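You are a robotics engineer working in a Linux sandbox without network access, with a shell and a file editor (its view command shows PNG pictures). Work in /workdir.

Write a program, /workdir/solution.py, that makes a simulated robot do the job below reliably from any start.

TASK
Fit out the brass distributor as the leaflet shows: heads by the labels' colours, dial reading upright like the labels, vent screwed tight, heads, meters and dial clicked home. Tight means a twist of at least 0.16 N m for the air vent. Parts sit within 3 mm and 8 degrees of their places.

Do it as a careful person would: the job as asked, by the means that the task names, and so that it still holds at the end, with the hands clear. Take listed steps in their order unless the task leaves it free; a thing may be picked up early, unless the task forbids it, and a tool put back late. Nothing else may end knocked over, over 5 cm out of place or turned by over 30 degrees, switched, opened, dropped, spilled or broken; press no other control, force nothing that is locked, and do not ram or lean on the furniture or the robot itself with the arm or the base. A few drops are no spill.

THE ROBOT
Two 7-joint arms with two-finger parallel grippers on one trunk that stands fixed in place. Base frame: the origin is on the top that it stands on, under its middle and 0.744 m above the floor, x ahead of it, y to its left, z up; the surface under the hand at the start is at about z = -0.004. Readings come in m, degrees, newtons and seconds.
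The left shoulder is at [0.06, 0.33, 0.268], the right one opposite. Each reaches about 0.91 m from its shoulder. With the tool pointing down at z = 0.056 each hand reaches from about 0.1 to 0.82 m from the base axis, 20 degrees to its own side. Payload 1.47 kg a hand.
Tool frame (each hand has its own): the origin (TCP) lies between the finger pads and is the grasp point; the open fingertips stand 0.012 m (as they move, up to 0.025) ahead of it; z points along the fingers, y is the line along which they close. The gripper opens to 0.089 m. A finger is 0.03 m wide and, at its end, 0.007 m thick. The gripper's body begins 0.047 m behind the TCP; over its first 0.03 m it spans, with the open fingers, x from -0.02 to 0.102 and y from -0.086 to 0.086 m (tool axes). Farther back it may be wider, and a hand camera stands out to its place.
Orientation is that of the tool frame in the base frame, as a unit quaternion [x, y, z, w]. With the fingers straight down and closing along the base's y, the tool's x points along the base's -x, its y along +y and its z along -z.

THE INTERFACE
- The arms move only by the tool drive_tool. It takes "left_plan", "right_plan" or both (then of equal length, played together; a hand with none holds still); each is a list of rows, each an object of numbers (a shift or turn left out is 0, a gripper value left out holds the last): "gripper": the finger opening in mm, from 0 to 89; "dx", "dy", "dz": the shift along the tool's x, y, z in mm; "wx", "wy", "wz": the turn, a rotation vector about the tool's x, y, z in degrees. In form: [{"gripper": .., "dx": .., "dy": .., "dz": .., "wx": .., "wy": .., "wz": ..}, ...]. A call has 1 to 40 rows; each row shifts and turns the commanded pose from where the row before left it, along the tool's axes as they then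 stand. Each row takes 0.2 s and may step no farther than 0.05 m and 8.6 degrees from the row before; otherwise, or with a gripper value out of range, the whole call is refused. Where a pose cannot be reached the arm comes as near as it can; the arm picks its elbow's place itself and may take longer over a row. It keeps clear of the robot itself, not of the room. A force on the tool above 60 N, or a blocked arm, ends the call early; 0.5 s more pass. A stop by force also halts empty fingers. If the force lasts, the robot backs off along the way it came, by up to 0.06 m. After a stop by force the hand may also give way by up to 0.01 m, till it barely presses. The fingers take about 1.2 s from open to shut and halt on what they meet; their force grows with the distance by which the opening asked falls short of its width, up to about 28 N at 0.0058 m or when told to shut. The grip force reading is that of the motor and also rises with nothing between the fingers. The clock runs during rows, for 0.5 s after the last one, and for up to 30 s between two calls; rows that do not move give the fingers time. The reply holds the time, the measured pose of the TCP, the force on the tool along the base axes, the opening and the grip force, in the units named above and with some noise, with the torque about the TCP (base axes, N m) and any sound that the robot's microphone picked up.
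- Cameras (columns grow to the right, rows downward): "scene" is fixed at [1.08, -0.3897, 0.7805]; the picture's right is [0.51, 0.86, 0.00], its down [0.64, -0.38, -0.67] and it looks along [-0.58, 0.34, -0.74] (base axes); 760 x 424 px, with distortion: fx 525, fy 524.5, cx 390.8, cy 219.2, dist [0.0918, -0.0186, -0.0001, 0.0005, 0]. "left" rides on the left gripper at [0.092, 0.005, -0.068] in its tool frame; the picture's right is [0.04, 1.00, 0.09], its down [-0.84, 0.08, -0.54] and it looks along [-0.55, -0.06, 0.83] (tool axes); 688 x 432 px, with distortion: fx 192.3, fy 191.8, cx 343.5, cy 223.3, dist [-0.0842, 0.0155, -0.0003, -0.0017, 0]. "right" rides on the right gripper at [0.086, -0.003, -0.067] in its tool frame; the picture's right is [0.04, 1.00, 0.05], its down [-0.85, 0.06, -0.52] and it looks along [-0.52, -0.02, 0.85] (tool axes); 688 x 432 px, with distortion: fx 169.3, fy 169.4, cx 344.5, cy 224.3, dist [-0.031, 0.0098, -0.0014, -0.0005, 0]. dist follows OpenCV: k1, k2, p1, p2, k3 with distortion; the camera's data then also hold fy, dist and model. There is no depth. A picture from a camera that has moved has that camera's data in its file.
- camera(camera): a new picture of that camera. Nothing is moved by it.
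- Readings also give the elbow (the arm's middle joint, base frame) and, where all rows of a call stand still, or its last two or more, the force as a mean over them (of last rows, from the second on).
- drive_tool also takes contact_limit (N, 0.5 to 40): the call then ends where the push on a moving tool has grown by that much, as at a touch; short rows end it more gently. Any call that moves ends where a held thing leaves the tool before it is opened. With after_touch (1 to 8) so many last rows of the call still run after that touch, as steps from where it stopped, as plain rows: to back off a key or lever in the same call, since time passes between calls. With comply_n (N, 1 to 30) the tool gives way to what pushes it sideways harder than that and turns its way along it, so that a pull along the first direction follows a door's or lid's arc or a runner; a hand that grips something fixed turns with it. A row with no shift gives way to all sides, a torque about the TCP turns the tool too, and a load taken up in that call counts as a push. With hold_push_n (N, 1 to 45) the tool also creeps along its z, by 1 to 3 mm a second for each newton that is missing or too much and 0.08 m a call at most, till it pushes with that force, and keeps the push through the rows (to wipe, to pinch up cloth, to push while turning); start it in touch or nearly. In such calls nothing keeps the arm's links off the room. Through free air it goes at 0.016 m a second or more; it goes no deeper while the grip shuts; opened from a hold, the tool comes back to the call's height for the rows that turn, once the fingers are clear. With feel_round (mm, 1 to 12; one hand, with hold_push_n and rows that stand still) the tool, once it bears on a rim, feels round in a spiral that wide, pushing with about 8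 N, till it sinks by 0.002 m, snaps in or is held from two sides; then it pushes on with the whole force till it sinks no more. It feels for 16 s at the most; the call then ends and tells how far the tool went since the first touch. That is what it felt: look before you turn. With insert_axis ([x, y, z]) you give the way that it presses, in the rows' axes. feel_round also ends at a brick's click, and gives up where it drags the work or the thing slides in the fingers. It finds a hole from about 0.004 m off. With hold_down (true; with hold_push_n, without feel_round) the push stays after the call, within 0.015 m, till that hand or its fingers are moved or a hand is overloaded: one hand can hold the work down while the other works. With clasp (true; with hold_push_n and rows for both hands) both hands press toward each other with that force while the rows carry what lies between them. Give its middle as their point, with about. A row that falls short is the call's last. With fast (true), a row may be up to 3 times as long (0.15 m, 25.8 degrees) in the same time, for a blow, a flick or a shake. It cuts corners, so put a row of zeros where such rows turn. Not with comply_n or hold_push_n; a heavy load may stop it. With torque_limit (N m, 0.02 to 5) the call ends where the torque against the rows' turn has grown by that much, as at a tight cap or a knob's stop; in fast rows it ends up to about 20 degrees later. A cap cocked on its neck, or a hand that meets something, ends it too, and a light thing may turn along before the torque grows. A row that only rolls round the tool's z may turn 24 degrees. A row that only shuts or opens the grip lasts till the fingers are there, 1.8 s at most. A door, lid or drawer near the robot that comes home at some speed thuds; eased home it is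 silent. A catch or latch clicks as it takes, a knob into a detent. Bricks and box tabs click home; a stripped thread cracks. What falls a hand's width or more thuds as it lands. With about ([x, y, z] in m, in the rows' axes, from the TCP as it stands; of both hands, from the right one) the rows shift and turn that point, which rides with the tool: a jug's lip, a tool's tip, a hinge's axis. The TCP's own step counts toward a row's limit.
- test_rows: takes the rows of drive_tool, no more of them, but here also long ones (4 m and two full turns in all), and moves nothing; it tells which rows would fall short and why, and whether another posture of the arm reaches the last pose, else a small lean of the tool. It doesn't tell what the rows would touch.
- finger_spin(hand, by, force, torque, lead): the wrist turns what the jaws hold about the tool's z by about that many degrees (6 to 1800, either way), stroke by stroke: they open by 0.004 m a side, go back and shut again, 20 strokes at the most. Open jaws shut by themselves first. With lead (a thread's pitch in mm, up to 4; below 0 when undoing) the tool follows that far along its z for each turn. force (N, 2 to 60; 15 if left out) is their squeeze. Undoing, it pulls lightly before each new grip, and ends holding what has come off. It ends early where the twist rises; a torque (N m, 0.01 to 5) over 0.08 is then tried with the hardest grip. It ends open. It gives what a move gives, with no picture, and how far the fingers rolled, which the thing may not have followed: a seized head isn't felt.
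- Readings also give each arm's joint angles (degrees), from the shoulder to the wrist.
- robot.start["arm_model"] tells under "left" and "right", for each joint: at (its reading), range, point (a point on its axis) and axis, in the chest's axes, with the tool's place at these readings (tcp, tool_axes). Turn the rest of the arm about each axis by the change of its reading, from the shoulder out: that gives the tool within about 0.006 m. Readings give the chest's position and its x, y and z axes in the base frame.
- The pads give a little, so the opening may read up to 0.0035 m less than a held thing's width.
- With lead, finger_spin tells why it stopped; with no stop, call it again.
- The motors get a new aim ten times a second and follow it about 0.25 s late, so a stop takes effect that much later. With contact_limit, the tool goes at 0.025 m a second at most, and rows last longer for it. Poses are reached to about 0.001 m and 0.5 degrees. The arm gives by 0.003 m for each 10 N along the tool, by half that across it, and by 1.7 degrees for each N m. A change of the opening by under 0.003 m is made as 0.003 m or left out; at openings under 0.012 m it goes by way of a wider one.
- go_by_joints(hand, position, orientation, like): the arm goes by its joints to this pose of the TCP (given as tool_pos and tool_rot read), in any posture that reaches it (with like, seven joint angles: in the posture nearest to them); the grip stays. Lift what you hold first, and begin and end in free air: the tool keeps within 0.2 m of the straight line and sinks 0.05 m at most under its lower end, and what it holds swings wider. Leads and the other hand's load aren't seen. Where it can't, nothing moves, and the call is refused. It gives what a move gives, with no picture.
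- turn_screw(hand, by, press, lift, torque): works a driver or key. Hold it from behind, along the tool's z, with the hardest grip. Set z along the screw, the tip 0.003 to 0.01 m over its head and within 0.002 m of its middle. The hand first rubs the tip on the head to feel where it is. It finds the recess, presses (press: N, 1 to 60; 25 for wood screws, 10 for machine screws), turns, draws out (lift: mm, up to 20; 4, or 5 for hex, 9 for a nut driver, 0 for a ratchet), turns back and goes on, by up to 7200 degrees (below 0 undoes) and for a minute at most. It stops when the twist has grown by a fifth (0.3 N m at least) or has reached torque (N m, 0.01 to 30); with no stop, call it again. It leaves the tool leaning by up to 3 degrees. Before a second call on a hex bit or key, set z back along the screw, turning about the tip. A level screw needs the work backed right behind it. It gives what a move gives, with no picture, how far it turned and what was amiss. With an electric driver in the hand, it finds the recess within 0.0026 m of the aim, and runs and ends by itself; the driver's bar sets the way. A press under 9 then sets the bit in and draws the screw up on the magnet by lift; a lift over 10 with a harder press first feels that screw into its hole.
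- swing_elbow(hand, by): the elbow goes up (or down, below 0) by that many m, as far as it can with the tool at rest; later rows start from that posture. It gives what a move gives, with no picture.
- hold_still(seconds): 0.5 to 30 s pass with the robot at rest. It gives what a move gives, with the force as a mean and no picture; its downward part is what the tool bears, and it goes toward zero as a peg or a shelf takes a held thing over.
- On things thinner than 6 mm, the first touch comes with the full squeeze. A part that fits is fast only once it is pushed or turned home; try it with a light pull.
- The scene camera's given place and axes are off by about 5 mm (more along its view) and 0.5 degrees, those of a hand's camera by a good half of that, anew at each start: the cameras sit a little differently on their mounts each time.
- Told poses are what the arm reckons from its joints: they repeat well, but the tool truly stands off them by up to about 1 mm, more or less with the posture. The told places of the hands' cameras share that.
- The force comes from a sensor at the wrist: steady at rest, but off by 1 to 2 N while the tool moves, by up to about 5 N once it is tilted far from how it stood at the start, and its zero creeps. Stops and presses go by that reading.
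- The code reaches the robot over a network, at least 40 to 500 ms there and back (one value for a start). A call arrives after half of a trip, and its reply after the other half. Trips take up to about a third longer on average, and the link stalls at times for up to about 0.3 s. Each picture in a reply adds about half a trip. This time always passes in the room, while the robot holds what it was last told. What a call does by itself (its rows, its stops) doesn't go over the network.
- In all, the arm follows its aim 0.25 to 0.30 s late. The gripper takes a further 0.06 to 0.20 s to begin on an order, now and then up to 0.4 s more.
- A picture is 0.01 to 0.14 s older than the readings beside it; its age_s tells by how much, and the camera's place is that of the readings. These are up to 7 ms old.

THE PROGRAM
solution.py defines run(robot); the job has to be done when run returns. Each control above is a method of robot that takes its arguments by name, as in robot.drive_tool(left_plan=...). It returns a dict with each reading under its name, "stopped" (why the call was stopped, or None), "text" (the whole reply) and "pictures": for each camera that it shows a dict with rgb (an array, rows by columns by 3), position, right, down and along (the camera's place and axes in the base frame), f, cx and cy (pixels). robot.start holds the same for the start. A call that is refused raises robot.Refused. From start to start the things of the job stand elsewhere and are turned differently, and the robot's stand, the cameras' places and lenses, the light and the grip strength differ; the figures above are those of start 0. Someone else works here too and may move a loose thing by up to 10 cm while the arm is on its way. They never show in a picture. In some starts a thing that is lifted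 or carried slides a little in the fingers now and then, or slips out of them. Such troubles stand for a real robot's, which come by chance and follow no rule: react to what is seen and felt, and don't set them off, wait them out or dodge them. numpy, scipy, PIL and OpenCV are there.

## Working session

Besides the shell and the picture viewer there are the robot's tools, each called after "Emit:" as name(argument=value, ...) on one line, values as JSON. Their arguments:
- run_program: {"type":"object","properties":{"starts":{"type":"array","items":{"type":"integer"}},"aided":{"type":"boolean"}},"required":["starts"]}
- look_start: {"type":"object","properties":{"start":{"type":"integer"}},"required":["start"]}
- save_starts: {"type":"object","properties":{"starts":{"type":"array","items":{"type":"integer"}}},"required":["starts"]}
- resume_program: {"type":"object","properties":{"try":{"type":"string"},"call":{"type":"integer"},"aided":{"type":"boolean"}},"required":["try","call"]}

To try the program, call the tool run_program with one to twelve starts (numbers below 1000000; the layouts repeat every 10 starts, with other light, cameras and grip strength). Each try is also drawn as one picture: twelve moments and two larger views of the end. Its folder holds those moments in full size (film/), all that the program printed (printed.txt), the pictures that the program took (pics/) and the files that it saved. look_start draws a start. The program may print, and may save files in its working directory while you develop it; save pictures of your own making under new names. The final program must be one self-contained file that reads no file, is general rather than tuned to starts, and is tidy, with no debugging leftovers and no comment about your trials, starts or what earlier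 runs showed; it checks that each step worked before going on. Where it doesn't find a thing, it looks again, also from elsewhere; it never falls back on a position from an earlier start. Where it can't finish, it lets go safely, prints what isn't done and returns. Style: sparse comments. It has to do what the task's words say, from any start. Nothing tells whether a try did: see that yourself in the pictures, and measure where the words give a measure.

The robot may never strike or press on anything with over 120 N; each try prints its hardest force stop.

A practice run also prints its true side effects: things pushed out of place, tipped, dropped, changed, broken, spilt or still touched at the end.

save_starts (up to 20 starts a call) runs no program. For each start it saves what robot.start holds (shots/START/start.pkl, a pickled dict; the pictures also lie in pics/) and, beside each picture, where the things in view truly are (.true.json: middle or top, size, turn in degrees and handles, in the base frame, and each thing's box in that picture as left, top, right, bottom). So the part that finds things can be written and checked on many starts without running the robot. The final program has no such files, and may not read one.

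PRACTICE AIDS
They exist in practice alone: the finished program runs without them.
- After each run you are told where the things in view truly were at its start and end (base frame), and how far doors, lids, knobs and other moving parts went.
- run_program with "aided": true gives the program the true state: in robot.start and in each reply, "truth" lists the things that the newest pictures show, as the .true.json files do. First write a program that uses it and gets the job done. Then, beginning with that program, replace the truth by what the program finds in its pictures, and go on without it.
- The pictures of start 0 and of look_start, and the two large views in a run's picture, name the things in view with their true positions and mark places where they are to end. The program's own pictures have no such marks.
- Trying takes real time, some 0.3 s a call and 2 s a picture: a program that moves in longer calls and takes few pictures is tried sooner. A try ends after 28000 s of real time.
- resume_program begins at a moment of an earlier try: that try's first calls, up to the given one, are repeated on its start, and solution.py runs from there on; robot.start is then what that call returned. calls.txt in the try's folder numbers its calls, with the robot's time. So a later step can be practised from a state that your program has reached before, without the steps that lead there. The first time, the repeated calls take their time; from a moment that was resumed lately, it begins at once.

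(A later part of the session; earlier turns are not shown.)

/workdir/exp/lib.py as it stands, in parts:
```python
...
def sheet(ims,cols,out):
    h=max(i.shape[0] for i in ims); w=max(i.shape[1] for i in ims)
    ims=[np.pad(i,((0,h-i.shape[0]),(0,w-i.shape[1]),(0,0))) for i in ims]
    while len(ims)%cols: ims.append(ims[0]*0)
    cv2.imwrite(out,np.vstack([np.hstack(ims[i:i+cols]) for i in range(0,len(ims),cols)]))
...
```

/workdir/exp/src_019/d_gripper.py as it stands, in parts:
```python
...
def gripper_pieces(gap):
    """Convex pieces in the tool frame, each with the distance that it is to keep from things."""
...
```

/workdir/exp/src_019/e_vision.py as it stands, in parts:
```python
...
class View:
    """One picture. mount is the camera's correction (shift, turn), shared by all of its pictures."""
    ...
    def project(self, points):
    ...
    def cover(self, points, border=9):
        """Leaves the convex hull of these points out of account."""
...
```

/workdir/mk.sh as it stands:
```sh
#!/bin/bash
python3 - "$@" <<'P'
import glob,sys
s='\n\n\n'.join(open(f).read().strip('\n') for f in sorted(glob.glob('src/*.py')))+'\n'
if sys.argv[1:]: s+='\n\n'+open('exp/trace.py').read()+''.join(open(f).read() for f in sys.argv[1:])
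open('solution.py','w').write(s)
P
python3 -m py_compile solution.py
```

Emit:
run_program(starts=[136,140,141,142,148,149], aided=true)

```text
start 136: the program ran to its end; ended at 1151 s after 649 calls; force stops 0; side effects: none; picture: runs/031_start136/film.png
truly, at the start (base frame, m): brass distributor middle [0.487, 0.04, 0.032], turned -167.0 degrees; valve insert middle [0.583, -0.315, 0.002], turned 0.0 degrees; valve insert middle [0.591, -0.225, 0.019], turned -100.0 degrees; valve insert middle [0.633, -0.206, 0.019], turned 90.0 degrees; red valve head middle [0.518, 0.188, 0.019], turned 66.0 degrees; flow meter middle [0.466, -0.101, 0.032], turned 89.0 degrees; green valve head middle [0.537, 0.3, 0.019], turned -35.0 degrees; flow meter middle [0.455, -0.134, 0.011], turned -28.0 degrees; blue valve head middle [0.586, 0.418, 0.024], turned 89.0 degrees; flow meter middle [0.427, -0.204, 0.011], turned -132.0 degrees; air vent middle [0.419, 0.209, 0.016], turned 126.0 degrees; temperature dial middle [0.47, 0.289, 0.017], turned -128.0 degrees; distributor parts board middle [0.522, 0.087, 0.007], turned 89.0 degrees; distributor leaflet middle [0.184, -0.015, 0.125], turned 91.0 degrees
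truly, at the end (base frame, m): brass distributor middle [0.487, 0.039, 0.032], turned -167.0 degrees; red valve head middle [0.571, 0.092, 0.068], turned 45.0 degrees; flow meter middle [0.59, 0.014, 0.076], turned 87.0 degrees; green valve head middle [0.511, 0.078, 0.067], turned 53.0 degrees; flow meter middle [0.47, -0.015, 0.074], turned -110.0 degrees; blue valve head middle [0.451, 0.064, 0.066], turned 117.0 degrees; flow meter middle [0.53, -0.001, 0.075], turned -94.0 degrees; air vent middle [0.405, -0.031, 0.068], turned 94.0 degrees; temperature dial middle [0.387, 0.048, 0.06], turned -165.0 degrees
[127 314] air vent: tightened with 0.53 N m
[649 1151] The distributor is fitted out.

start 140: the program ran to its end; ended at 1576 s after 930 calls; force stops 0; side effects: none; picture: runs/031_start140/film.png
truly, at the start (base frame, m): brass distributor middle [0.496, -0.067, 0.036], turned -81.0 degrees; valve insert middle [0.643, -0.298, 0.022], turned -136.0 degrees; valve insert middle [0.666, -0.381, 0.022], turned 61.0 degrees; valve insert middle [0.559, -0.318, 0.022], turned 129.0 degrees; red valve head middle [0.6, 0.101, 0.022], turned -46.0 degrees; flow meter middle [0.517, -0.269, 0.014], turned -24.0 degrees; green valve head middle [0.49, 0.175, 0.022], turned -158.0 degrees; flow meter middle [0.449, -0.355, 0.014], turned -173.0 degrees; blue valve head middle [0.602, 0.223, 0.018], turned 48.0 degrees; flow meter middle [0.463, -0.404, 0.014], turned 44.0 degrees; air vent middle [0.393, 0.103, 0.019], turned 30.0 degrees; temperature dial middle [0.381, 0.248, 0.02], turned -167.0 degrees; distributor leaflet middle [0.214, -0.027, 0.129], turned 106.0 degrees; distributor parts board middle [0.51, -0.076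, 0.011], turned 98.0 degrees
truly, at the end (base frame, m): brass distributor middle [0.497, -0.067, 0.036], turned -81.0 degrees; red valve head middle [0.452, 0.021, 0.071], turned 49.0 degrees; flow meter middle [0.53, 0.033, 0.078], turned 26.0 degrees; green valve head middle [0.461, -0.04, 0.071], turned -94.0 degrees; flow meter middle [0.54, -0.028, 0.078], turned 45.0 degrees; blue valve head middle [0.47, -0.1, 0.071], turned 40.0 degrees; flow meter middle [0.549, -0.088, 0.078], turned -40.0 degrees; air vent middle [0.559, -0.153, 0.073], turned -109.0 degrees; temperature dial middle [0.48, -0.165, 0.066], turned -82.0 degrees
[160 350] air vent: tightened with 0.43 N m
[386 722] flow meter: the flow meter is no longer where it was
[452 831] valve insert: the valve insert is no longer where it was
[464 854] valve insert: the valve insert is no longer where it was
[930 1576] The distributor is fitted out.

start 141: the program ran to its end; ended at 1448 s after 777 calls; force stops 0; side effects: none; picture: runs/031_start141/film.png
truly, at the start (base frame, m): brass distributor middle [0.505, 0.084, 0.04], turned 88.0 degrees; valve insert middle [0.502, -0.228, 0.025], turned 15.0 degrees; valve insert middle [0.567, -0.204, 0.025], turned 126.0 degrees; valve insert middle [0.635, -0.183, 0.016], turned 3.0 degrees; red valve head middle [0.612, 0.309, 0.025], turned 46.0 degrees; flow meter middle [0.462, -0.094, 0.017], turned -27.0 degrees; green valve head middle [0.711, 0.424, 0.016], turned -29.0 degrees; flow meter middle [0.405, -0.133, 0.017], turned -179.0 degrees; blue valve head middle [0.504, 0.544, 0.016], turned -45.0 degrees; flow meter middle [0.454, -0.269, 0.017], turned 145.0 degrees; air vent middle [0.426,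 0.28, 0.022], turned 33.0 degrees; temperature dial middle [0.459, 0.43, 0.023], turned 74.0 degrees; distributor parts board middle [0.503, 0.079, 0.013], turned 88.0 degrees; distributor leaflet middle [0.196, 0.017, 0.13], turned 89.0 degrees
truly, at the end (base frame, m): brass distributor middle [0.505, 0.083, 0.04], turned 88.0 degrees; red valve head middle [0.535, -0.017, 0.076], turned -120.0 degrees; flow meter middle [0.453, 0.051, 0.084], turned 92.0 degrees; green valve head middle [0.537, 0.048, 0.076], turned 79.0 degrees; flow meter middle [0.45, -0.014, 0.084], turned -73.0 degrees; blue valve head middle [0.54, 0.112, 0.076], turned 178.0 degrees; flow meter middle [0.456, 0.115, 0.084], turned 113.0 degrees; air vent middle [0.458, 0.185, 0.079], turned 2.0 degrees; temperature dial middle [0.542, 0.181, 0.071], turned 88.0 degrees
[147 360] air vent: tightened with 0.49 N m
[387 806] valve insert: the hand stopped on its way up: stopped in row 5 (right hand): the held thing left the tool; the commanded pose is now the measured one
[777 1448] The distributor is fitted out.

start 142: the simulator could not run this start; take another

start 148: the program ran to its end; ended at 1255 s after 744 calls; force stops 0; side effects: none; picture: runs/031_start148/film.png
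truly, at the start (base frame, m): brass distributor middle [0.456, 0.094, 0.034], turned 175.0 degrees; valve insert middle [0.572, -0.157, 0.019], turned 167.0 degrees; valve insert middle [0.67, -0.203, 0.002], turned -75.0 degrees; valve insert middle [0.577, -0.044, 0.019], turned -170.0 degrees; red valve head middle [0.548, 0.281, 0.011], turned 20.0 degrees; flow meter middle [0.428, -0.065, 0.011], turned 84.0 degrees; green valve head middle [0.438, 0.372, 0.025], turned 104.0 degrees; flow meter middle [0.422, -0.113, 0.011], turned 23.0 degrees; blue valve head middle [0.486, 0.427, 0.019], turned 111.0 degrees; flow meter middle [0.501, -0.22, 0.011], turned -7.0 degrees; air vent middle [0.331, 0.298, 0.016], turned -26.0 degrees; temperature dial middle [0.302, 0.384, 0.014], turned 150.0 degrees; distributor leaflet middle [0.196, 0.013, 0.126], turned 103.0 degrees; distributor parts board middle [0.447, 0.102, 0.008], turned 104.0 degrees
truly, at the end (base frame, m): brass distributor middle [0.457, 0.094, 0.034], turned 175.0 degrees; red valve head middle [0.553, 0.117, 0.068], turned -44.0 degrees; flow meter middle [0.485, 0.043, 0.076], turned -30.0 degrees; green valve head middle [0.492, 0.122, 0.068], turned 69.0 degrees; flow meter middle [0.424, 0.048, 0.076], turned -7.0 degrees; blue valve head middle [0.431, 0.128, 0.068], turned 100.0 degrees; flow meter middle [0.546, 0.037, 0.076], turned -47.0 degrees; air vent middle [0.358, 0.053, 0.07], turned -96.0 degrees; temperature dial middle [0.365, 0.133, 0.063], turned 176.0 degrees
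[126 322] air vent: tightened with 0.49 N m
[744 1255] The distributor is fitted out.

start 149: the program ran to its end; ended at 1324 s after 742 calls; force stops 0; side effects: none; picture: runs/031_start149/film.png
truly, at the start (base frame, m): brass distributor middle [0.468, -0.122, 0.039], turned 154.0 degrees; valve insert middle [0.617, -0.332, 0.024], turned 177.0 degrees; valve insert middle [0.615, -0.381, 0.024], turned 141.0 degrees; valve insert middle [0.509, -0.285, 0.024], turned 63.0 degrees; red valve head middle [0.54, 0.079, 0.024], turned -58.0 degrees; flow meter middle [0.42, -0.324, 0.016], turned 48.0 degrees; green valve head middle [0.502, 0.153, 0.024], turned 171.0 degrees; flow meter middle [0.413, -0.361, 0.016], turned 171.0 degrees; blue valve head middle [0.625, 0.288, 0.016], turned 19.0 degrees; flow meter middle [0.438, -0.467, 0.016], turned 170.0 degrees; air vent middle [0.395, 0.119, 0.021], turned -123.0 degrees; temperature dial middle [0.411, 0.246, 0.022], turned -19.0 degrees; distributor parts board middle [0.495, -0.105, 0.012], turned 91.0 degrees; distributor leaflet middle [0.17, 0.001, 0.13], turned 91.0 degrees
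truly, at the end (base frame, m): brass distributor middle [0.468, -0.122, 0.039], turned 154.0 degrees; red valve head middle [0.57, -0.135, 0.075], turned -123.0 degrees; flow meter middle [0.476, -0.182, 0.082], turned 122.0 degrees; green valve head middle [0.513, -0.107, 0.075], turned -130.0 degrees; flow meter middle [0.533, -0.21, 0.082], turned -9.0 degrees; blue valve head middle [0.456, -0.079, 0.075], turned 121.0 degrees; flow meter middle [0.42, -0.153, 0.082], turned -97.0 degrees; air vent middle [0.359, -0.123, 0.077], turned 159.0 degrees; temperature dial middle [0.395, -0.049, 0.069], turned 154.0 degrees
[137 348] air vent: tightened with 0.47 N m
[634 1151] blue valve head: the blue valve head is no longer where it was
[640 1158] blue valve head: the blue valve head is no longer where it was
[742 1324] The distributor is fitted out.
```

```bash
cd /workdir; for s in 136 140 141 148 149; do echo == $s steps $(grep -B70 "tightened" runs/031_start$s/log.txt | awk '/finger_spin/{n=0;next}{n++}END{print n}'); grep -h "finger_spin\|leant\|crack\|SECURE air" runs/031_start$s/log.txt | cut -c1-230; grep -h "LETGO" runs/031_start$s/log.txt | cut -c13- | grep -i "snap\|click" | cut -c7-90 | tr '\n' ';'; echo; grep -c "CONFIRM True" runs/031_start$s/log.txt; grep -h heard runs/031_start$s/log.txt | grep -o "'heard': '[^']*'" | sort | uniq -c; done
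```

```text
== 136 steps 21
 106  257.3    finger_spin l {by: 1000, force: 20, torque: 0.08, lead: 1.5} [404.7 -29.7  82.1] F [0.7, -0.3, 0.5] gap 45.2 {'fingers rolled': 1000.0, 'strokes': 7}
 107  295.5    finger_spin l {by: 1000, force: 20, torque: 0.08, lead: 1.5} [404.6 -29.3  80.5] F [0.8, -0.3, 0.4] gap 45.2 {'stopped': 'the twist at the wrist rose to the torque asked for', 'fingers rolled': 369.0, 'strokes': 4}
 128  315.4 SECURE air vent [ 0.8  -0.47 -7.5 ] 
flow meter snap;flow meter snap;flow meter snap;red valve head snap;green valve head snap;blue valve head snap;
11
      7 'heard': 'snap'
== 140 steps 36
 124  282.9    finger_spin l {by: 1000, force: 20, torque: 0.08, lead: 1.5} [ 558.6 -152.4   87.9] F [0.1, -0.2, 0.0] gap 44.8 {'fingers rolled': 1000.0, 'strokes': 7}
 125  317.7    finger_spin l {by: 1000, force: 20, torque: 0.08, lead: 1.5} [ 558.1 -152.8   87. ] F [0.0, -0.1, 0.4] gap 44.8 {'stopped': 'the twist at the wrist rose to the torque asked for', 'fingers rolled': 203.0, 'strokes': 
 161  351.2 SECURE air vent [ 1.02  0.43 -7.04] 
flow meter snap;flow meter snap;red valve head snap;green valve head snap;blue valve head snap;
11
      7 'heard': 'snap'
== 141 steps 20
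 127  303.4    finger_spin l {by: 1000, force: 20, torque: 0.08, lead: 1.5} [457.9 184.8  91.4] F [0.0, -0.3, 0.1] gap 47.5 {'fingers rolled': 1000.0, 'strokes': 7}
 128  340.1    finger_spin l {by: 1000, force: 20, torque: 0.08, lead: 1.5} [458.  185.1  89.9] F [-0.5, -0.5, -0.3] gap 47.5 {'stopped': 'the twist at the wrist rose to the torque asked for', 'fingers rolled': 293.0, 'strokes': 5
 148  362.0 SECURE air vent [ 0.85  0.22 -7.21] 
flow meter snap;flow meter snap;flow meter snap;green valve head snap;blue valve head snap;
11
      7 'heard': 'snap'
== 148 steps 22
  71  137.2    go l {q: [-45, 23, 3, 119, 32, 91, -159], dq: 0} [380.8 442.  111.2] F [0.3, 1.8, 1.8] gap 29.9 {'the left upper arm leant on something, up to 6 N': ''}
 104  245.2    finger_spin l {by: 1000, force: 20, torque: 0.08, lead: 1.5} [358.   54.3  85.1] F [-0.4, -0.2, 0.3] gap 45.2 {'fingers rolled': 970.0, 'strokes': 6}
 105  304.2    finger_spin l {by: 1000, force: 20, torque: 0.08, lead: 1.5} [357.8  54.1  81.4] F [-0.1, 0.4, 0.0] gap 45.2 {'stopped': 'the twist at the wrist rose to the torque asked for', 'fingers rolled': 619.0, 'strokes': 6}
 127  323.2 SECURE air vent [ 0.63 -0.69 -8.74] 
flow meter snap;flow meter snap;red valve head snap;green valve head snap;blue valve head snap;
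11
      7 'heard': 'snap'
== 149 steps 24
 113  285.8    finger_spin l {by: 1000, force: 20, torque: 0.08, lead: 1.5} [ 357.7 -123.4   96. ] F [0.0, 0.1, 0.0] gap 45.6 {'fingers rolled': 1000.0, 'strokes': 7}
 114  325.5    finger_spin l {by: 1000, force: 20, torque: 0.08, lead: 1.5} [ 358.4 -123.2   94. ] F [-0.1, 0.1, -0.1] gap 46.8 {'stopped': 'the twist at the wrist rose to the torque asked for', 'fingers rolled': 390.0, 'strokes':
 138  349.8 SECURE air vent [ 0.05 -0.95 -2.45] 
flow meter snap;red valve head snap;green valve head snap;blue valve head snap;
11
      7 'heard': 'snap'
```

```bash
cd /workdir && ./mk.sh && cp solution.py exp/final_032.py && cp -r src exp/src_032 && grep -c "open(\|pickle\|truth" solution.py; tail -8 solution.py; md5sum solution.py
```

```text
0


def run(robot):
    job = Job(robot)
    undone = job.work()
    if not job.persist("withdrawing", 4, job.withdraw):
        undone.append("hands clear")
    print("Not done: " + ", ".join(undone) if undone else "The distributor is fitted out.")
4a8954c31951d6bff88085b147133417  solution.py
```

Emit:
run_program(starts=[150,151,152,153,154,155,156,157])

```text
start 150: the program ran to its end; ended at 1176 s after 732 calls; force stops 0; side effects: none; picture: runs/032_start150/film.png
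truly, at the start (base frame, m): brass distributor middle [0.496, -0.067, 0.036], turned -81.0 degrees; valve insert middle [0.643, -0.298, 0.022], turned -136.0 degrees; valve insert middle [0.666, -0.381, 0.022], turned 61.0 degrees; valve insert middle [0.559, -0.318, 0.022], turned 129.0 degrees; red valve head middle [0.6, 0.101, 0.022], turned -46.0 degrees; flow meter middle [0.517, -0.27, 0.014], turned -24.0 degrees; green valve head middle [0.496, 0.178, 0.022], turned -158.0 degrees; flow meter middle [0.448, -0.355, 0.014], turned -174.0 degrees; blue valve head middle [0.602, 0.223, 0.018], turned 43.0 degrees; flow meter middle [0.463, -0.404, 0.014], turned 44.0 degrees; air vent middle [0.393, 0.103, 0.019], turned 30.0 degrees; temperature dial middle [0.381, 0.248, 0.02], turned -167.0 degrees; distributor leaflet middle [0.214, -0.027, 0.129], turned 106.0 degrees; distributor parts board middle [0.51, -0.076, 0.011], turned 98.0 degrees
truly, at the end (base frame, m): brass distributor middle [0.497, -0.067, 0.036], turned -81.0 degrees; red valve head middle [0.451, 0.021, 0.071], turned 68.0 degrees; flow meter middle [0.53, 0.033, 0.078], turned 19.0 degrees; green valve head middle [0.461, -0.04, 0.071], turned -72.0 degrees; flow meter middle [0.539, -0.028, 0.078], turned 26.0 degrees; blue valve head middle [0.47, -0.1, 0.071], turned 43.0 degrees; flow meter middle [0.549, -0.088, 0.078], turned 67.0 degrees; air vent middle [0.559, -0.153, 0.073], turned -113.0 degrees; temperature dial middle [0.48, -0.165, 0.066], turned -81.0 degrees
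air vent: tightened with 0.52 N m
The distributor is fitted out.

start 151: the program ran to its end; ended at 1826 s after 898 calls; force stops 0; side effects: none; picture: runs/032_start151/film.png
truly, at the start (base frame, m): brass distributor middle [0.505, 0.083, 0.04], turned 88.0 degrees; valve insert middle [0.502, -0.228, 0.025], turned 15.0 degrees; valve insert middle [0.567, -0.204, 0.025], turned 126.0 degrees; valve insert middle [0.635, -0.183, 0.016], turned 3.0 degrees; red valve head middle [0.611, 0.308, 0.025], turned 46.0 degrees; flow meter middle [0.462, -0.094, 0.017], turned -27.0 degrees; green valve head middle [0.674, 0.382, 0.022], turned 8.0 degrees; flow meter middle [0.404, -0.134, 0.017], turned -175.0 degrees; blue valve head middle [0.505, 0.542, 0.016], turned -45.0 degrees; flow meter middle [0.454, -0.269, 0.017], turned 145.0 degrees; air vent middle [0.426, 0.28, 0.022], turned 33.0 degrees; temperature dial middle [0.46, 0.43, 0.023], turned 74.0 degrees; distributor leaflet middle [0.196, 0.017, 0.13], turned 89.0 degrees; distributor parts board middle [0.503, 0.079, 0.013], turned 88.0 degrees
truly, at the end (base frame, m): brass distributor middle [0.506, 0.083, 0.04], turned 88.0 degrees; red valve head middle [0.535, -0.017, 0.076], turned -114.0 degrees; flow meter middle [0.453, 0.051, 0.084], turned 91.0 degrees; green valve head middle [0.537, 0.048, 0.076], turned 119.0 degrees; flow meter middle [0.451, -0.013, 0.084], turned -72.0 degrees; blue valve head middle [0.54, 0.112, 0.077], turned 175.0 degrees; flow meter middle [0.456, 0.115, 0.084], turned -159.0 degrees; air vent middle [0.459, 0.185, 0.079], turned -16.0 degrees; temperature dial middle [0.543, 0.181, 0.071], turned 88.0 degrees
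air vent: the hand stopped on its way up: stopped in row 5 (left hand): the held thing left the tool; the commanded pose is now the measured one
air vent: tightened with 0.51 N m
flow meter: the flow meter is no longer where it was
The distributor is fitted out.

start 152: the program ran to its end; ended at 1410 s after 759 calls; force stops 0; side effects: none; picture: runs/032_start152/film.png
truly, at the start (base frame, m): brass distributor middle [0.471, 0.071, 0.037], turned -178.0 degrees; valve insert middle [0.481, -0.184, 0.024], turned -62.0 degrees; valve insert middle [0.472, -0.119, 0.024], turned -94.0 degrees; valve insert middle [0.459, -0.243, 0.024], turned -4.0 degrees; red valve head middle [0.621, 0.183, 0.022], turned -2.0 degrees; flow meter middle [0.376, -0.125, 0.016], turned 132.0 degrees; green valve head middle [0.54, 0.323, 0.024], turned -91.0 degrees; flow meter middle [0.421, -0.155, 0.037], turned 87.0 degrees; blue valve head middle [0.714, 0.378, 0.015], turned 167.0 degrees; flow meter middle [0.411, -0.239, 0.016], turned 108.0 degrees; air vent middle [0.443, 0.264, 0.021], turned -57.0 degrees; temperature dial middle [0.444, 0.39, 0.024], turned 87.0 degrees; distributor parts board middle [0.486, 0.093, 0.012], turned 87.0 degrees; distributor leaflet middle [0.194, 0.049, 0.13], turned 84.0 degrees
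truly, at the end (base frame, m): brass distributor middle [0.472, 0.071, 0.037], turned -178.0 degrees; red valve head middle [0.564, 0.106, 0.072], turned 166.0 degrees; flow meter middle [0.505, 0.023, 0.079], turned 168.0 degrees; green valve head middle [0.503, 0.104, 0.072], turned -134.0 degrees; flow meter middle [0.567, 0.025, 0.08], turned 89.0 degrees; blue valve head middle [0.441, 0.102, 0.071], turned 26.0 degrees; flow meter middle [0.444, 0.021, 0.079], turned -27.0 degrees; air vent middle [0.378, 0.019, 0.073], turned -174.0 degrees; temperature dial middle [0.375, 0.099, 0.065], turned -179.0 degrees
air vent: tightened with 0.42 N m
The distributor is fitted out.

start 153: the program ran to its end; ended at 1437 s after 743 calls; force stops 0; side effects: none; picture: runs/032_start153/film.png
truly, at the start (base frame, m): brass distributor middle [0.503, -0.035, 0.033], turned -171.0 degrees; valve insert middle [0.622, -0.251, 0.0], turned -94.0 degrees; valve insert middle [0.422, -0.331, 0.018], turned 70.0 degrees; valve insert middle [0.425, -0.404, 0.009], turned -180.0 degrees; red valve head middle [0.653, 0.173, 0.018], turned -27.0 degrees; flow meter middle [0.44, -0.176, 0.009], turned -33.0 degrees; green valve head middle [0.58, 0.229, 0.018], turned 39.0 degrees; flow meter middle [0.387, -0.187, 0.009], turned -51.0 degrees; blue valve head middle [0.75, 0.266, 0.009], turned -48.0 degrees; flow meter middle [0.38, -0.267, 0.009], turned -133.0 degrees; air vent middle [0.501, 0.179, 0.015], turned 23.0 degrees; temperature dial middle [0.513, 0.35, 0.016], turned 82.0 degrees; distributor leaflet middle [0.195, 0.044, 0.123], turned 84.0 degrees; distributor parts board middle [0.501, 0.001, 0.006], turned 81.0 degrees
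truly, at the end (base frame, m): brass distributor middle [0.504, -0.035, 0.033], turned -171.0 degrees; red valve head middle [0.595, 0.013, 0.069], turned -154.0 degrees; flow meter middle [0.482, -0.089, 0.077], turned 101.0 degrees; green valve head middle [0.532, 0.003, 0.069], turned -141.0 degrees; flow meter middle [0.608, -0.07, 0.076], turned 58.0 degrees; blue valve head middle [0.469, -0.007, 0.069], turned 81.0 degrees; flow meter middle [0.545, -0.08, 0.076], turned -25.0 degrees; air vent middle [0.414, -0.1, 0.071], turned 26.0 degrees; temperature dial middle [0.401, -0.018, 0.063], turned -172.0 degrees
air vent: tightened with 0.54 N m
valve insert: the valve insert is no longer where it was
blue valve head: the arm stopped short: stopped (left hand): the held thing left the tool; the commanded pose is now the measured one
The distributor is fitted out.

start 154: the simulator could not run this start; take another

start 155: the program ran to its end; ended at 1640 s after 881 calls; force stops 1, the hardest at 81 N; side effects: none; picture: runs/032_start155/film.png
truly, at the start (base frame, m): brass distributor middle [0.517, -0.116, 0.031], turned 176.0 degrees; valve insert middle [0.661, -0.314, 0.017], turned -156.0 degrees; valve insert middle [0.589, -0.413, 0.017], turned 61.0 degrees; valve insert middle [0.665, -0.482, 0.008], turned 59.0 degrees; red valve head middle [0.505, 0.081, 0.017], turned -74.0 degrees; flow meter middle [0.495, -0.269, 0.009], turned -14.0 degrees; green valve head middle [0.526, 0.212, 0.017], turned 22.0 degrees; flow meter middle [0.456, -0.312, 0.008], turned 49.0 degrees; blue valve head middle [0.633, 0.248, 0.013], turned -14.0 degrees; flow meter middle [0.547, -0.453, 0.008], turned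 -64.0 degrees; air vent middle [0.408, 0.103, 0.014], turned 54.0 degrees; temperature dial middle [0.378, 0.221, 0.015], turned -38.0 degrees; distributor leaflet middle [0.222, -0.162, 0.123], turned 103.0 degrees; distributor parts board middle [0.516, -0.096, 0.005], turned 100.0 degrees
truly, at the end (base frame, m): brass distributor middle [0.518, -0.117, 0.031], turned 177.0 degrees; red valve head middle [0.615, -0.091, 0.066], turned 43.0 degrees; flow meter middle [0.548, -0.168, 0.074], turned 9.0 degrees; green valve head middle [0.553, -0.088, 0.066], turned -51.0 degrees; flow meter middle [0.486, -0.165, 0.073], turned 7.0 degrees; blue valve head middle [0.491, -0.084, 0.066], turned -18.0 degrees; flow meter middle [0.61, -0.172, 0.074], turned 114.0 degrees; air vent middle [0.42, -0.161, 0.068], turned 91.0 degrees; temperature dial middle [0.425, -0.08, 0.061], turned 174.0 degrees
air vent: tightened with 0.43 N m
The distributor is fitted out.

start 156: the program ran to its end; ended at 4342 s after 1876 calls; force stops 0; side effects: none; picture: runs/032_start156/film.png
truly, at the start (base frame, m): brass distributor middle [0.487, 0.04, 0.032], turned -167.0 degrees; valve insert middle [0.608, -0.313, 0.002], turned -58.0 degrees; valve insert middle [0.591, -0.225, 0.019], turned -100.0 degrees; valve insert middle [0.633, -0.206, 0.019], turned 90.0 degrees; red valve head middle [0.518, 0.188, 0.019], turned 66.0 degrees; flow meter middle [0.466, -0.101, 0.032], turned 89.0 degrees; green valve head middle [0.549, 0.291, 0.019], turned -35.0 degrees; flow meter middle [0.455, -0.134, 0.011], turned -28.0 degrees; blue valve head middle [0.586, 0.418, 0.024], turned 89.0 degrees; flow meter middle [0.43, -0.202, 0.011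], turned -11.0 degrees; air vent middle [0.422, 0.206, 0.016], turned 126.0 degrees; temperature dial middle [0.47, 0.289, 0.017], turned -128.0 degrees; distributor parts board middle [0.522, 0.087, 0.007], turned 89.0 degrees; distributor leaflet middle [0.184, -0.015, 0.125], turned 91.0 degrees
truly, at the end (base frame, m): brass distributor middle [0.486, 0.039, 0.032], turned -167.0 degrees; red valve head middle [0.57, 0.092, 0.068], turned 44.0 degrees; flow meter middle [0.589, 0.014, 0.076], turned 87.0 degrees; green valve head middle [0.51, 0.078, 0.067], turned 9.0 degrees; flow meter middle [0.469, -0.015, 0.074], turned 68.0 degrees; blue valve head middle [0.45, 0.064, 0.066], turned 118.0 degrees; flow meter middle [0.529, -0.001, 0.075], turned -119.0 degrees; air vent middle [0.404, -0.03, 0.067], turned 62.0 degrees; temperature dial middle [0.448, 0.344, 0.017], turned 174.0 degrees
air vent: tightened with 0.36 N m
valve insert: the valve insert is no longer where it was
temperature dial: the temperature dial is no longer where it was
temperature dial: the temperature dial is no longer where it was
temperature dial: the temperature dial is no longer where it was
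temperature dial: the temperature dial is no longer where it was
temperature dial: the temperature dial is no longer where it was
temperature dial: the temperature dial is no longer where it was
temperature dial: the temperature dial is no longer where it was
temperature dial: the temperature dial is no longer where it was
temperature dial: the temperature dial is no longer where it was
temperature dial: the temperature dial is no longer where it was
temperature dial: the temperature dial is no longer where it was
temperature dial: the temperature dial is no longer where it was
temperature dial: the temperature dial is no longer where it was
temperature dial: the temperature dial is no longer where it was
temperature dial: the temperature dial is no longer where it was
temperature dial: the temperature dial is no longer where it was
temperature dial: the temperature dial is no longer where it was
temperature dial: the temperature dial is no longer where it was
temperature dial: the temperature dial is no longer where it was
temperature dial: the temperature dial is no longer where it was
temperature dial: the temperature dial is no longer where it was
temperature dial: the temperature dial is no longer where it was
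temperature dial: the temperature dial is no longer where it was
temperature dial: none is to be seen
temperature dial: the temperature dial is no longer where it was
temperature dial: the temperature dial is no longer where it was
temperature dial: the temperature dial is no longer where it was
temperature dial: the temperature dial is no longer where it was
temperature dial: the temperature dial is no longer where it was
Not done: temperature dial

start 157: the program ran to its end; ended at 1156 s after 644 calls; force stops 0; side effects: none; picture: runs/032_start157/film.png
truly, at the start (base frame, m): brass distributor middle [0.473, 0.046, 0.033], turned -179.0 degrees; valve insert middle [0.67, -0.287, 0.02], turned -36.0 degrees; valve insert middle [0.624, -0.235, 0.02], turned -135.0 degrees; valve insert middle [0.632, -0.149, 0.02], turned 176.0 degrees; red valve head middle [0.53, 0.206, 0.02], turned 75.0 degrees; flow meter middle [0.431, -0.123, 0.011], turned 10.0 degrees; green valve head middle [0.499, 0.331, 0.02], turned 7.0 degrees; flow meter middle [0.454, -0.212, 0.011], turned 11.0 degrees; blue valve head middle [0.522, 0.416, 0.02], turned -59.0 degrees; flow meter middle [0.478, -0.277, 0.011], turned 42.0 degrees; air vent middle [0.383, 0.26, 0.016], turned 33.0 degrees; temperature dial middle [0.369, 0.334, 0.018], turned 175.0 degrees; distributor parts board middle [0.498, 0.071, 0.007], turned 99.0 degrees; distributor leaflet middle [0.17, -0.027, 0.125], turned 105.0 degrees
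truly, at the end (base frame, m): brass distributor middle [0.473, 0.046, 0.033], turned -179.0 degrees; red valve head middle [0.571, 0.081, 0.071], turned -138.0 degrees; flow meter middle [0.572, -0.004, 0.079], turned 72.0 degrees; green valve head middle [0.506, 0.08, 0.07], turned 54.0 degrees; flow meter middle [0.507, -0.005, 0.078], turned -66.0 degrees; blue valve head middle [0.441, 0.079, 0.069], turned 3.0 degrees; flow meter middle [0.443, -0.006, 0.077], turned -85.0 degrees; air vent middle [0.373, -0.007, 0.07], turned -82.0 degrees; temperature dial middle [0.372, 0.078, 0.063], turned -178.0 degrees
air vent: tightened with 0.41 N m
valve insert: the valve insert is no longer where it was
valve insert: the valve insert is no longer where it was
The distributor is fitted out.
```

View /workdir/runs/032_start156/film.png

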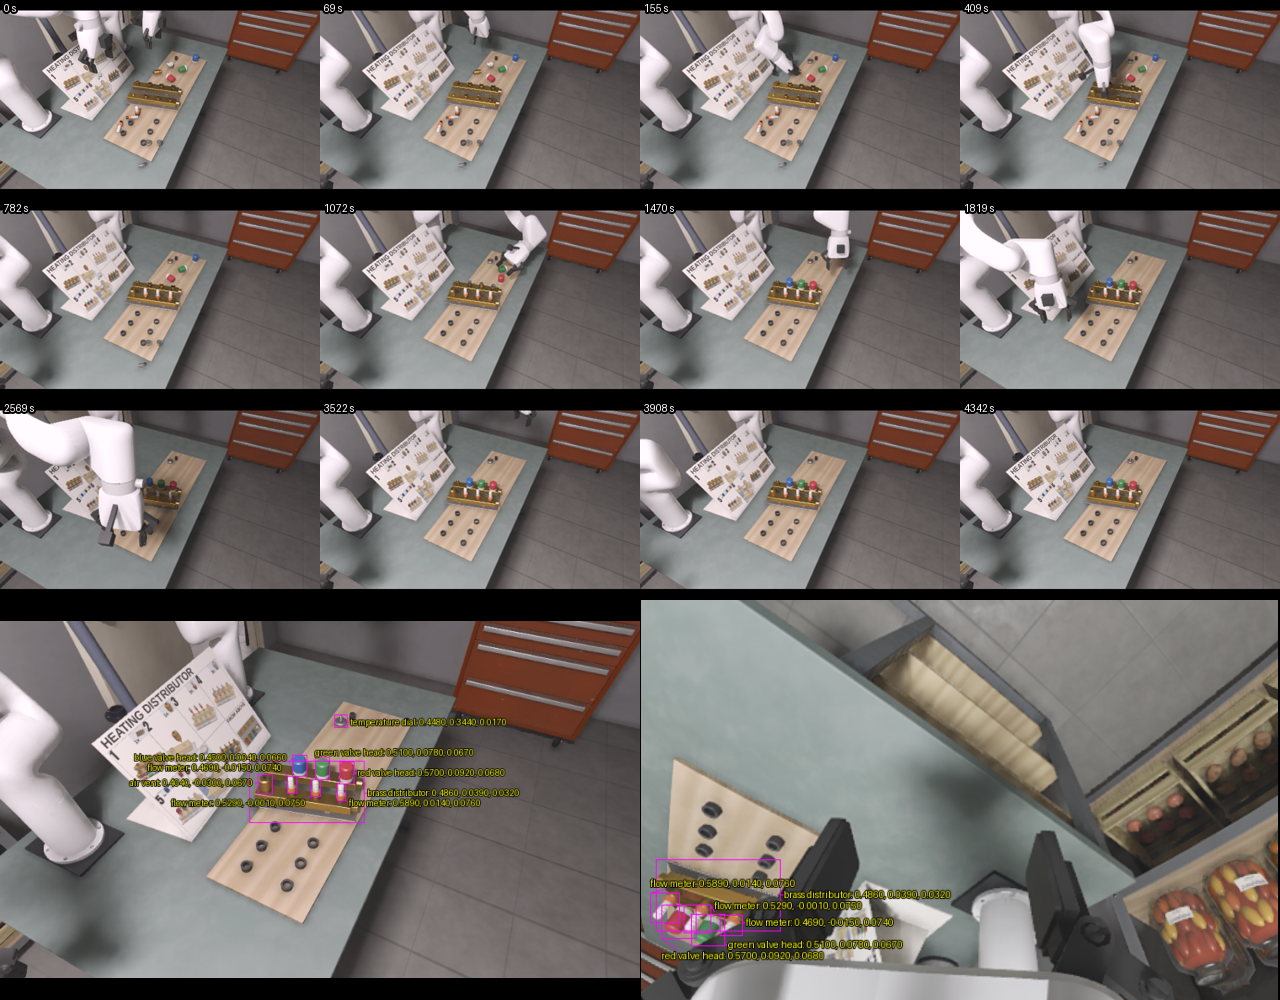

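```bash
cd /workdir && ls runs/032_start156/pics/*.png | wc -l; ls runs/032_start156/pics/*.png | sed 's/.*\///' | sort -n | sed -n '95,140p' | tr '\n' ' '; f=$(ls runs/032_start156/pics/*.json | sort -V| sed -n 110p); cat $f; cat exp/lib.py; cat exp/show.py; grep -v "^[0-9]* [0-9.]* s [a-z_]*$" runs/032_start155/calls.txt | head
```

```text
458
670_left.png 679_left.png 700_left.png 703_left.png 706_left.png 710_left.png 713_left.png 718_right.png 721_right.png 724_right.png 727_right.png 730_right.png 733_right.png 739_left.png 742_left.png 745_left.png 748_left.png 752_left.png 756_left.png 762_left.png 765_left.png 768_left.png 772_left.png 777_right.png 780_right.png 783_right.png 786_right.png 789_right.png 792_right.png 798_left.png 801_left.png 804_left.png 807_left.png 810_left.png 814_left.png 820_right.png 823_right.png 826_right.png 829_right.png 832_right.png 835_right.png 838_right.png 841_right.png 845_right.png 848_right.png 854_left.png {"position": [0.3584, 0.2939, 0.2435], "right": [-0.9046, 0.4256, -0.0222], "down": [0.3568, 0.7848, 0.5068], "along": [0.2331, 0.4505, -0.8618], "f": 215.1, "cx": 352.7, "cy": 210.4, "fy": 215.2, "dist": [-0.0562, 0.0255, 0.0003, -0.002, 0], "model": "radial", "age_s": 0.05}import glob,pickle,json,time,sys,os
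for f in sorted(glob.glob('/workdir/src/*.py')): exec(compile(open(f).read(),f,'exec'))
np.set_printoptions(suppress=True,precision=3,linewidth=170)
def overlay(view,bodies,k=2,others=()):
    im=cv2.resize(np.clip(view.rgb[...,::-1]*(0.6+0.4*view.free[...,None]),0,255).astype('u1'),None,fx=k,fy=k,interpolation=cv2.INTER_CUBIC)
    for b in bodies:
        P,_=b.outline(view.eye,[o for o in others if o is not b])
        for a in view.project(P): cv2.circle(im,tuple(np.round((a+0.5)*k-0.5).astype(int).tolist()),0 if k<2 else 1,(255,0,255),-1)
    return im
def sheet(ims,cols,out):
    h=max(i.shape[0] for i in ims); w=max(i.shape[1] for i in ims)
    ims=[np.pad(i,((0,h-i.shape[0]),(0,w-i.shape[1]),(0,0))) for i in ims]
    while len(ims)%cols: ims.append(ims[0]*0)
    cv2.imwrite(out,np.vstack([np.hstack(ims[i:i+cols]) for i in range(0,len(ims),cols)]))
def load_run(d,upto=None):
    M=pickle.load(open(d+'/meta.pkl','rb')); F=sorted(glob.glob(d+'/pics/*.png'),key=lambda f:int(os.path.basename(f).split('_')[0]))
    F0=[f for f in F if os.path.basename(f).startswith('000_')]; F=F[len(F0):]; k=0
    for m in M:
        if m['n']==0: m['file']=d+'/pics/000_%s.png'%m['name']
        else: m['file']=F[k] if k<len(F) else None; k+=1
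    return M
def mkview(m,mounts):
    v=View(m['name'],dict(m,rgb=cv2.imread(m['file'])[...,::-1]),mounts[m['name']]); v.meta=m; r=m['read']
    for h in HANDS:
        if h==v.name or m['n']==0:
            p,R=np.array(r[h+'_tool_pos']),Rotation.from_quat(r[h+'_tool_rot']).as_matrix()
            for pts,_ in gripper_pieces(round(max(0,r[h+'_finger_gap'])*1000))[:9]: v.cover(pts@R.T+p)
    return v
def truth_all(M):
    T=[]
    for m in M:
        for t in m['truth'] or []:
            if not any(u['name']==t['name'] and norm(np.array(u['centre'])-t['centre'])<0.012 for u in T): T.append(t)
    return T
KN={k.name:k for k in KINDS}
def load_cal(d):
    c=pickle.load(open(d+'/cal.pkl','rb')); M=load_run(d); V=[mkview(m,c['mounts']) for m in M]
    room=Room(); room.distributor=Body(DISTRIBUTOR,*c['D']); room.board=Body(BOARD,*c['B']); room.leaflet=Body(LEAFLET,*c['L'])
    return room,V,truth_all(M)
def true_parts(t,size):
    k=KN[t['name']]; out=[]
    for dy in (0,90,180,270) if 5<t['tilt']<175 else (0,):
        a=turn(UP,t['yaw']+dy)@turn(EY,t['tilt'])@UP
        out.append(Part(k,np.array(t['centre'])-a*k.shape.length/2*size*MM,a,size))
    return out
def crop(view,parts,others=(),n=64,k=3,txt=''):
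    c=view.project(parts[0].middle[None])[0]; M=np.array([[1/k,0,c[0]-n/2],[0,1/k,c[1]-n/2]])
    im=cv2.warpAffine(np.clip(view.rgb[...,::-1],0,255).astype('u1'),M,(n*k,n*k),flags=cv2.INTER_CUBIC|cv2.WARP_INVERSE_MAP)
    for b in parts:
        for a in view.project(b.outline(view.eye,others)[0]): cv2.circle(im,tuple(np.round((a-c+n/2)*k).astype(int).tolist()),0,(255,0,255),-1)
    cv2.putText(im,txt,(2,12),0,0.42,(0,255,255),1)
    return im
class Fake: pass
def load_room(d):
    c=pickle.load(open(d+'/cal.pkl','rb'))
    room=Room(); room.distributor=Body(DISTRIBUTOR,*c['D']); room.board=B=Body(BOARD,*c['B']); room.leaflet=Body(LEAFLET,*c['L'])
    room.parts=[Part(KN[n],p,a,B.size) for n,p,a in pickle.load(open(d+'/parts.pkl','rb'))]
    r=Fake(); r.start=pickle.load(open('/workdir/shots/0/start.pkl','rb'))
    return room,{h:Arm(r,h,room,r.start) for h in HANDS}
def topmap(room,txt='',res=0.0018):
    xs,ys=np.arange(0,0.86,res),np.arange(-0.6,0.55,res); P=grid(xs,ys); im=np.zeros((len(P),3),'u1')+60
    for z in np.arange(-0.004,0.07,0.004)+room.board.p[2]:
        for b,c in [(room.board,(150,190,210) if z<room.board.p[2] else (30,30,30)),(room.distributor,(40,130+z*1500,160+z*1000)),(Body(LEAFLET_STAND,room.leaflet.p,room.leaflet.R),(255,255,255))]+[(p,(200,100,100)) for p in room.parts]:
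            im[b.distance(P+UP*(z-0.0005),0.001)<0]=c
    im=im.reshape(len(xs),len(ys),3); px=lambda p:(int((p[1]-ys[0])/res),int(p[0]/res))
    for i,p in enumerate(room.parts): cv2.putText(im,p.kind.name[0]+str(i),px(p.world(UP*p.shape.length)),0,0.4,(0,0,255),1)
    cv2.line(im,px(room.leaflet.world((-210,297,0))),px(room.leaflet.world((210,297,0))),(255,255,255))
    for s in (-1,1): cv2.circle(im,px((0.06,0.33*s)),30,(255,255,255))
    cv2.putText(im,txt,(5,20),0,0.7,(0,255,255),2)
    return im
def snap(d,n):
    d='/workdir/runs/'+d; S=[s for s in pickle.load(open(d+'/snap.pkl','rb')) if s['n']<=n][-1]; m=[m for m in load_run(d) if m['n']==S['n']][0]
    room=Room(); room.distributor=Body(DISTRIBUTOR,*S['D']); room.board=B=Body(BOARD,*S['B']); room.leaflet=Body(LEAFLET,*S['L'])
    for k,p,R,f,sc in S['parts']:
        q=Part(KN[k],p,UP,B.size); q.R,q.fitted,q.score=R,f,sc; room.parts.append(q)
    v=mkview(m,{S['name']:S['mount']}); v.wood=S['wood']; r=m['read']
    v.tp,v.tR=np.array(r[v.name+'_tool_pos']),Rotation.from_quat(r[v.name+'_tool_rot']).as_matrix(); held=None
    if S['held']: held=Part(KN[S['held'][0]],v.tp+v.tR@S['held'][1],UP,B.size); held.R=v.tR@S['held'][2]
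    return room,v,held
def job_at(d,n):
    room,v,held=snap(d,n); r=Fake(); r.start=pickle.load(open('/workdir/shots/0/start.pkl','rb')); r.start.update(v.meta['read'])
    j=Job(r); j.room.__dict__.update({k:x for k,x in room.__dict__.items() if k!='posts'}); return j,v
def views_of(d,a,b,at=None):
    S=pickle.load(open('/workdir/runs/'+d+'/snap.pkl','rb')); M={m['n']:m for m in load_run('/workdir/runs/'+d)}
    mounts={h:[s['mount'] for s in S if s['name']==h][-1] for h in HANDS}; V=[]
    for s in S:
        if a<=s['n']<=b and mounts[s['name']].any():
            m=M[s['n']]; v=View(m['name'],dict(m,rgb=cv2.imread(m['file'])[...,::-1]),mounts[m['name']]); v.meta=m; r=m['read']; h=v.name
            p,R=np.array(r[h+'_tool_pos']),Rotation.from_quat(r[h+'_tool_rot']).as_matrix()
            for pts,_ in gripper_pieces(round(max(0,r[h+'_finger_gap'])*1000))[:-2]: v.cover(pts@R.T+p,3)
            v.wood=s['wood']; V.append(v)
    return V
exec(open('/workdir/exp/lib.py').read())
ims=[]; d=None
for a in sys.argv[1:]:
    if 'start' in a: d=a; continue
    room,v,held=snap(d,int(a)); bs=room.solids()+([held] if held else [])
    im=overlay(v,bs,2,[b for b in bs if b is not room.board])[100:760,330:1050].copy(); cv2.putText(im,d[-8:]+' '+a,(5,20),0,0.6,(0,255,255),2); ims.append(im)
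sheet(ims,min(len(ims),2 if len(ims)<5 else 3),'v/a.png')
```

```bash
cd /workdir && export OMP_NUM_THREADS=1 OPENBLAS_NUM_THREADS=1 && cat > exp/raw.py <<'E'
exec(open('/workdir/exp/lib.py').read())
def raw_views(d,a,b,mounts,gap=80):
    """Views of a run that has no trace; the tool's pose is worked out from the camera's."""
    d='/workdir/runs/'+d; V=[]
    for f in sorted(glob.glob(d+'/pics/*.png'),key=lambda f:int(os.path.basename(f).split('_')[0])):
        n,name=os.path.basename(f)[:-4].split('_'); n=int(n)
        if not a<=n<=b: continue
        m=json.load(open(f[:-3]+'json')); v=View(name,dict(m,rgb=cv2.imread(f)[...,::-1]),mounts[name]); v.n=n
        if name!='scene':
            s=START[d]; c=s['pictures'][name]; R0=Rotation.from_quat(s[name+'_tool_rot']).as_matrix(); F0=np.array([c[k] for k in('right','down','along')]).T
            R=v.frame@F0.T@R0; p=v.position-R@R0.T@(np.array(c['position'])-s[name+'_tool_pos']); v.tp,v.tR=p,R
            for pts,_ in gripper_pieces(gap)[:-2]: v.cover(pts@R.T+p,5)
        V.append(v)
    return V
class _S(dict):
    def __missing__(s,d): s[d]=pickle.load(open('/workdir/shots/%s/start.pkl'%d.split('start')[-1],'rb')); return s[d]
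START=_S()
E
cat > exp/t1.py <<'E'
exec(open('/workdir/exp/lib.py').read())
ims=[]
for f in sorted(glob.glob('runs/032_start156/pics/*left.png'),key=lambda f:int(os.path.basename(f).split('_')[0])):
    n=int(os.path.basename(f).split('_')[0])
    if not 600<n<900: continue
    v=View('left',dict(json.load(open(f[:-3]+'json')),rgb=cv2.imread(f)[...,::-1]),np.zeros(6))
    c=v.project(np.array([[.448,.344,.017]]))[0]
    if c[0]<0: continue
    M=np.array([[1/3,0,c[0]-40],[0,1/3,c[1]-40]]); im=cv2.warpAffine(cv2.imread(f),M,(240,240),flags=cv2.INTER_CUBIC|cv2.WARP_INVERSE_MAP)
    cv2.putText(im,str(n),(2,14),0,0.5,(0,255,255),1); ims.append(im)
sheet(ims[:24],6,'v/a.png')
E
python3 exp/t1.py
```

```text
(no output)
```

View /workdir/v/a.png

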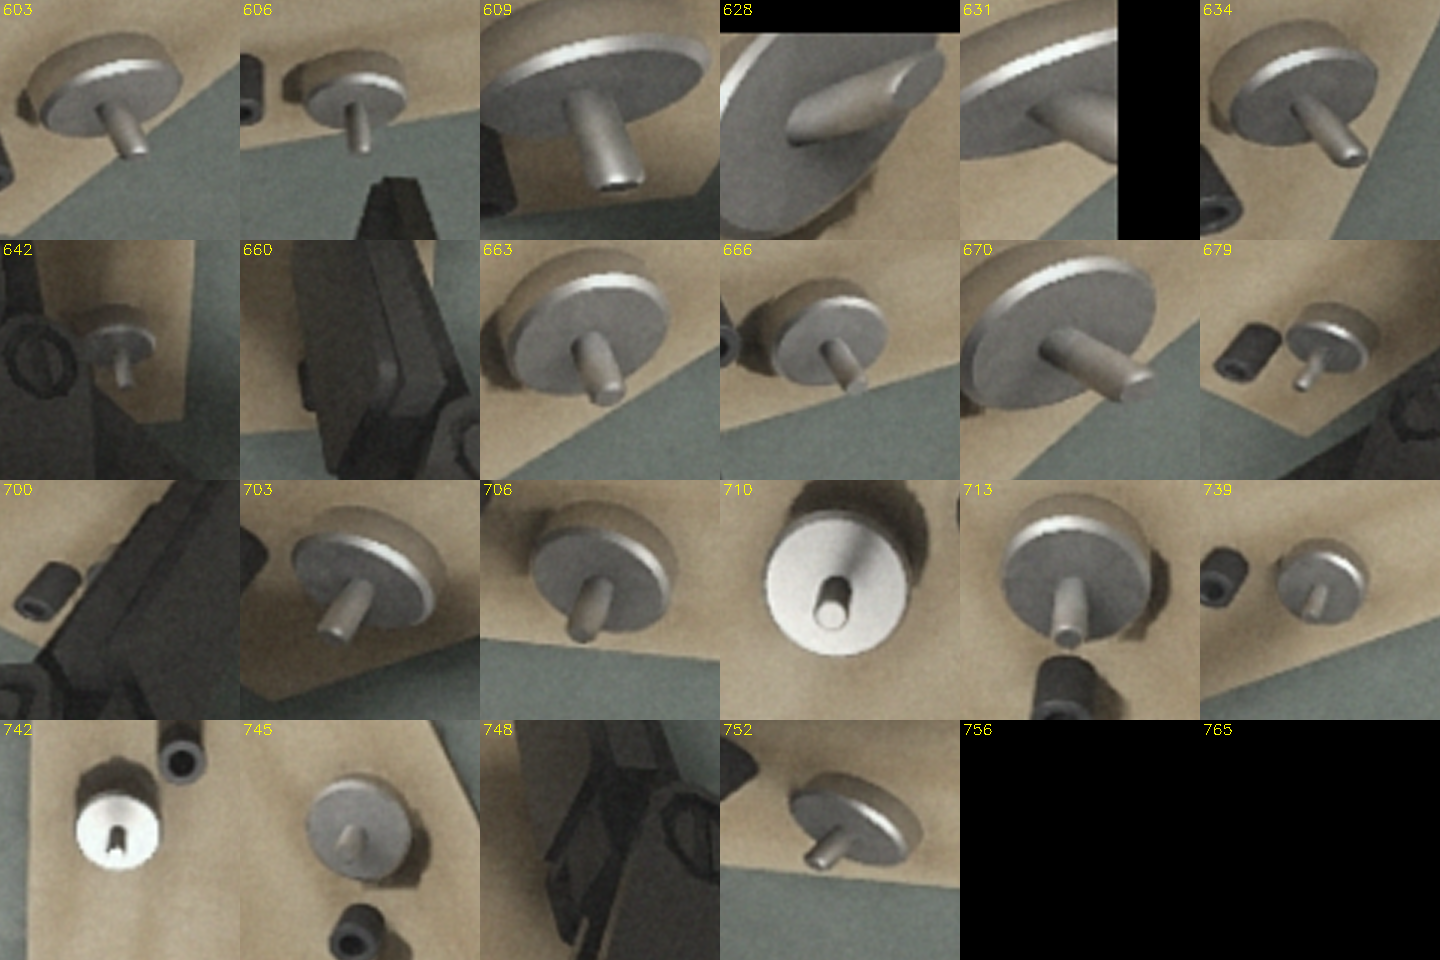

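Emit:
save_starts(starts=[155,156])

```text
shots/155: start.pkl, pics/000_scene.true.json, pics/000_right.true.json, pics/000_left.true.json
shots/156: start.pkl, pics/000_scene.true.json, pics/000_right.true.json, pics/000_left.true.json
```

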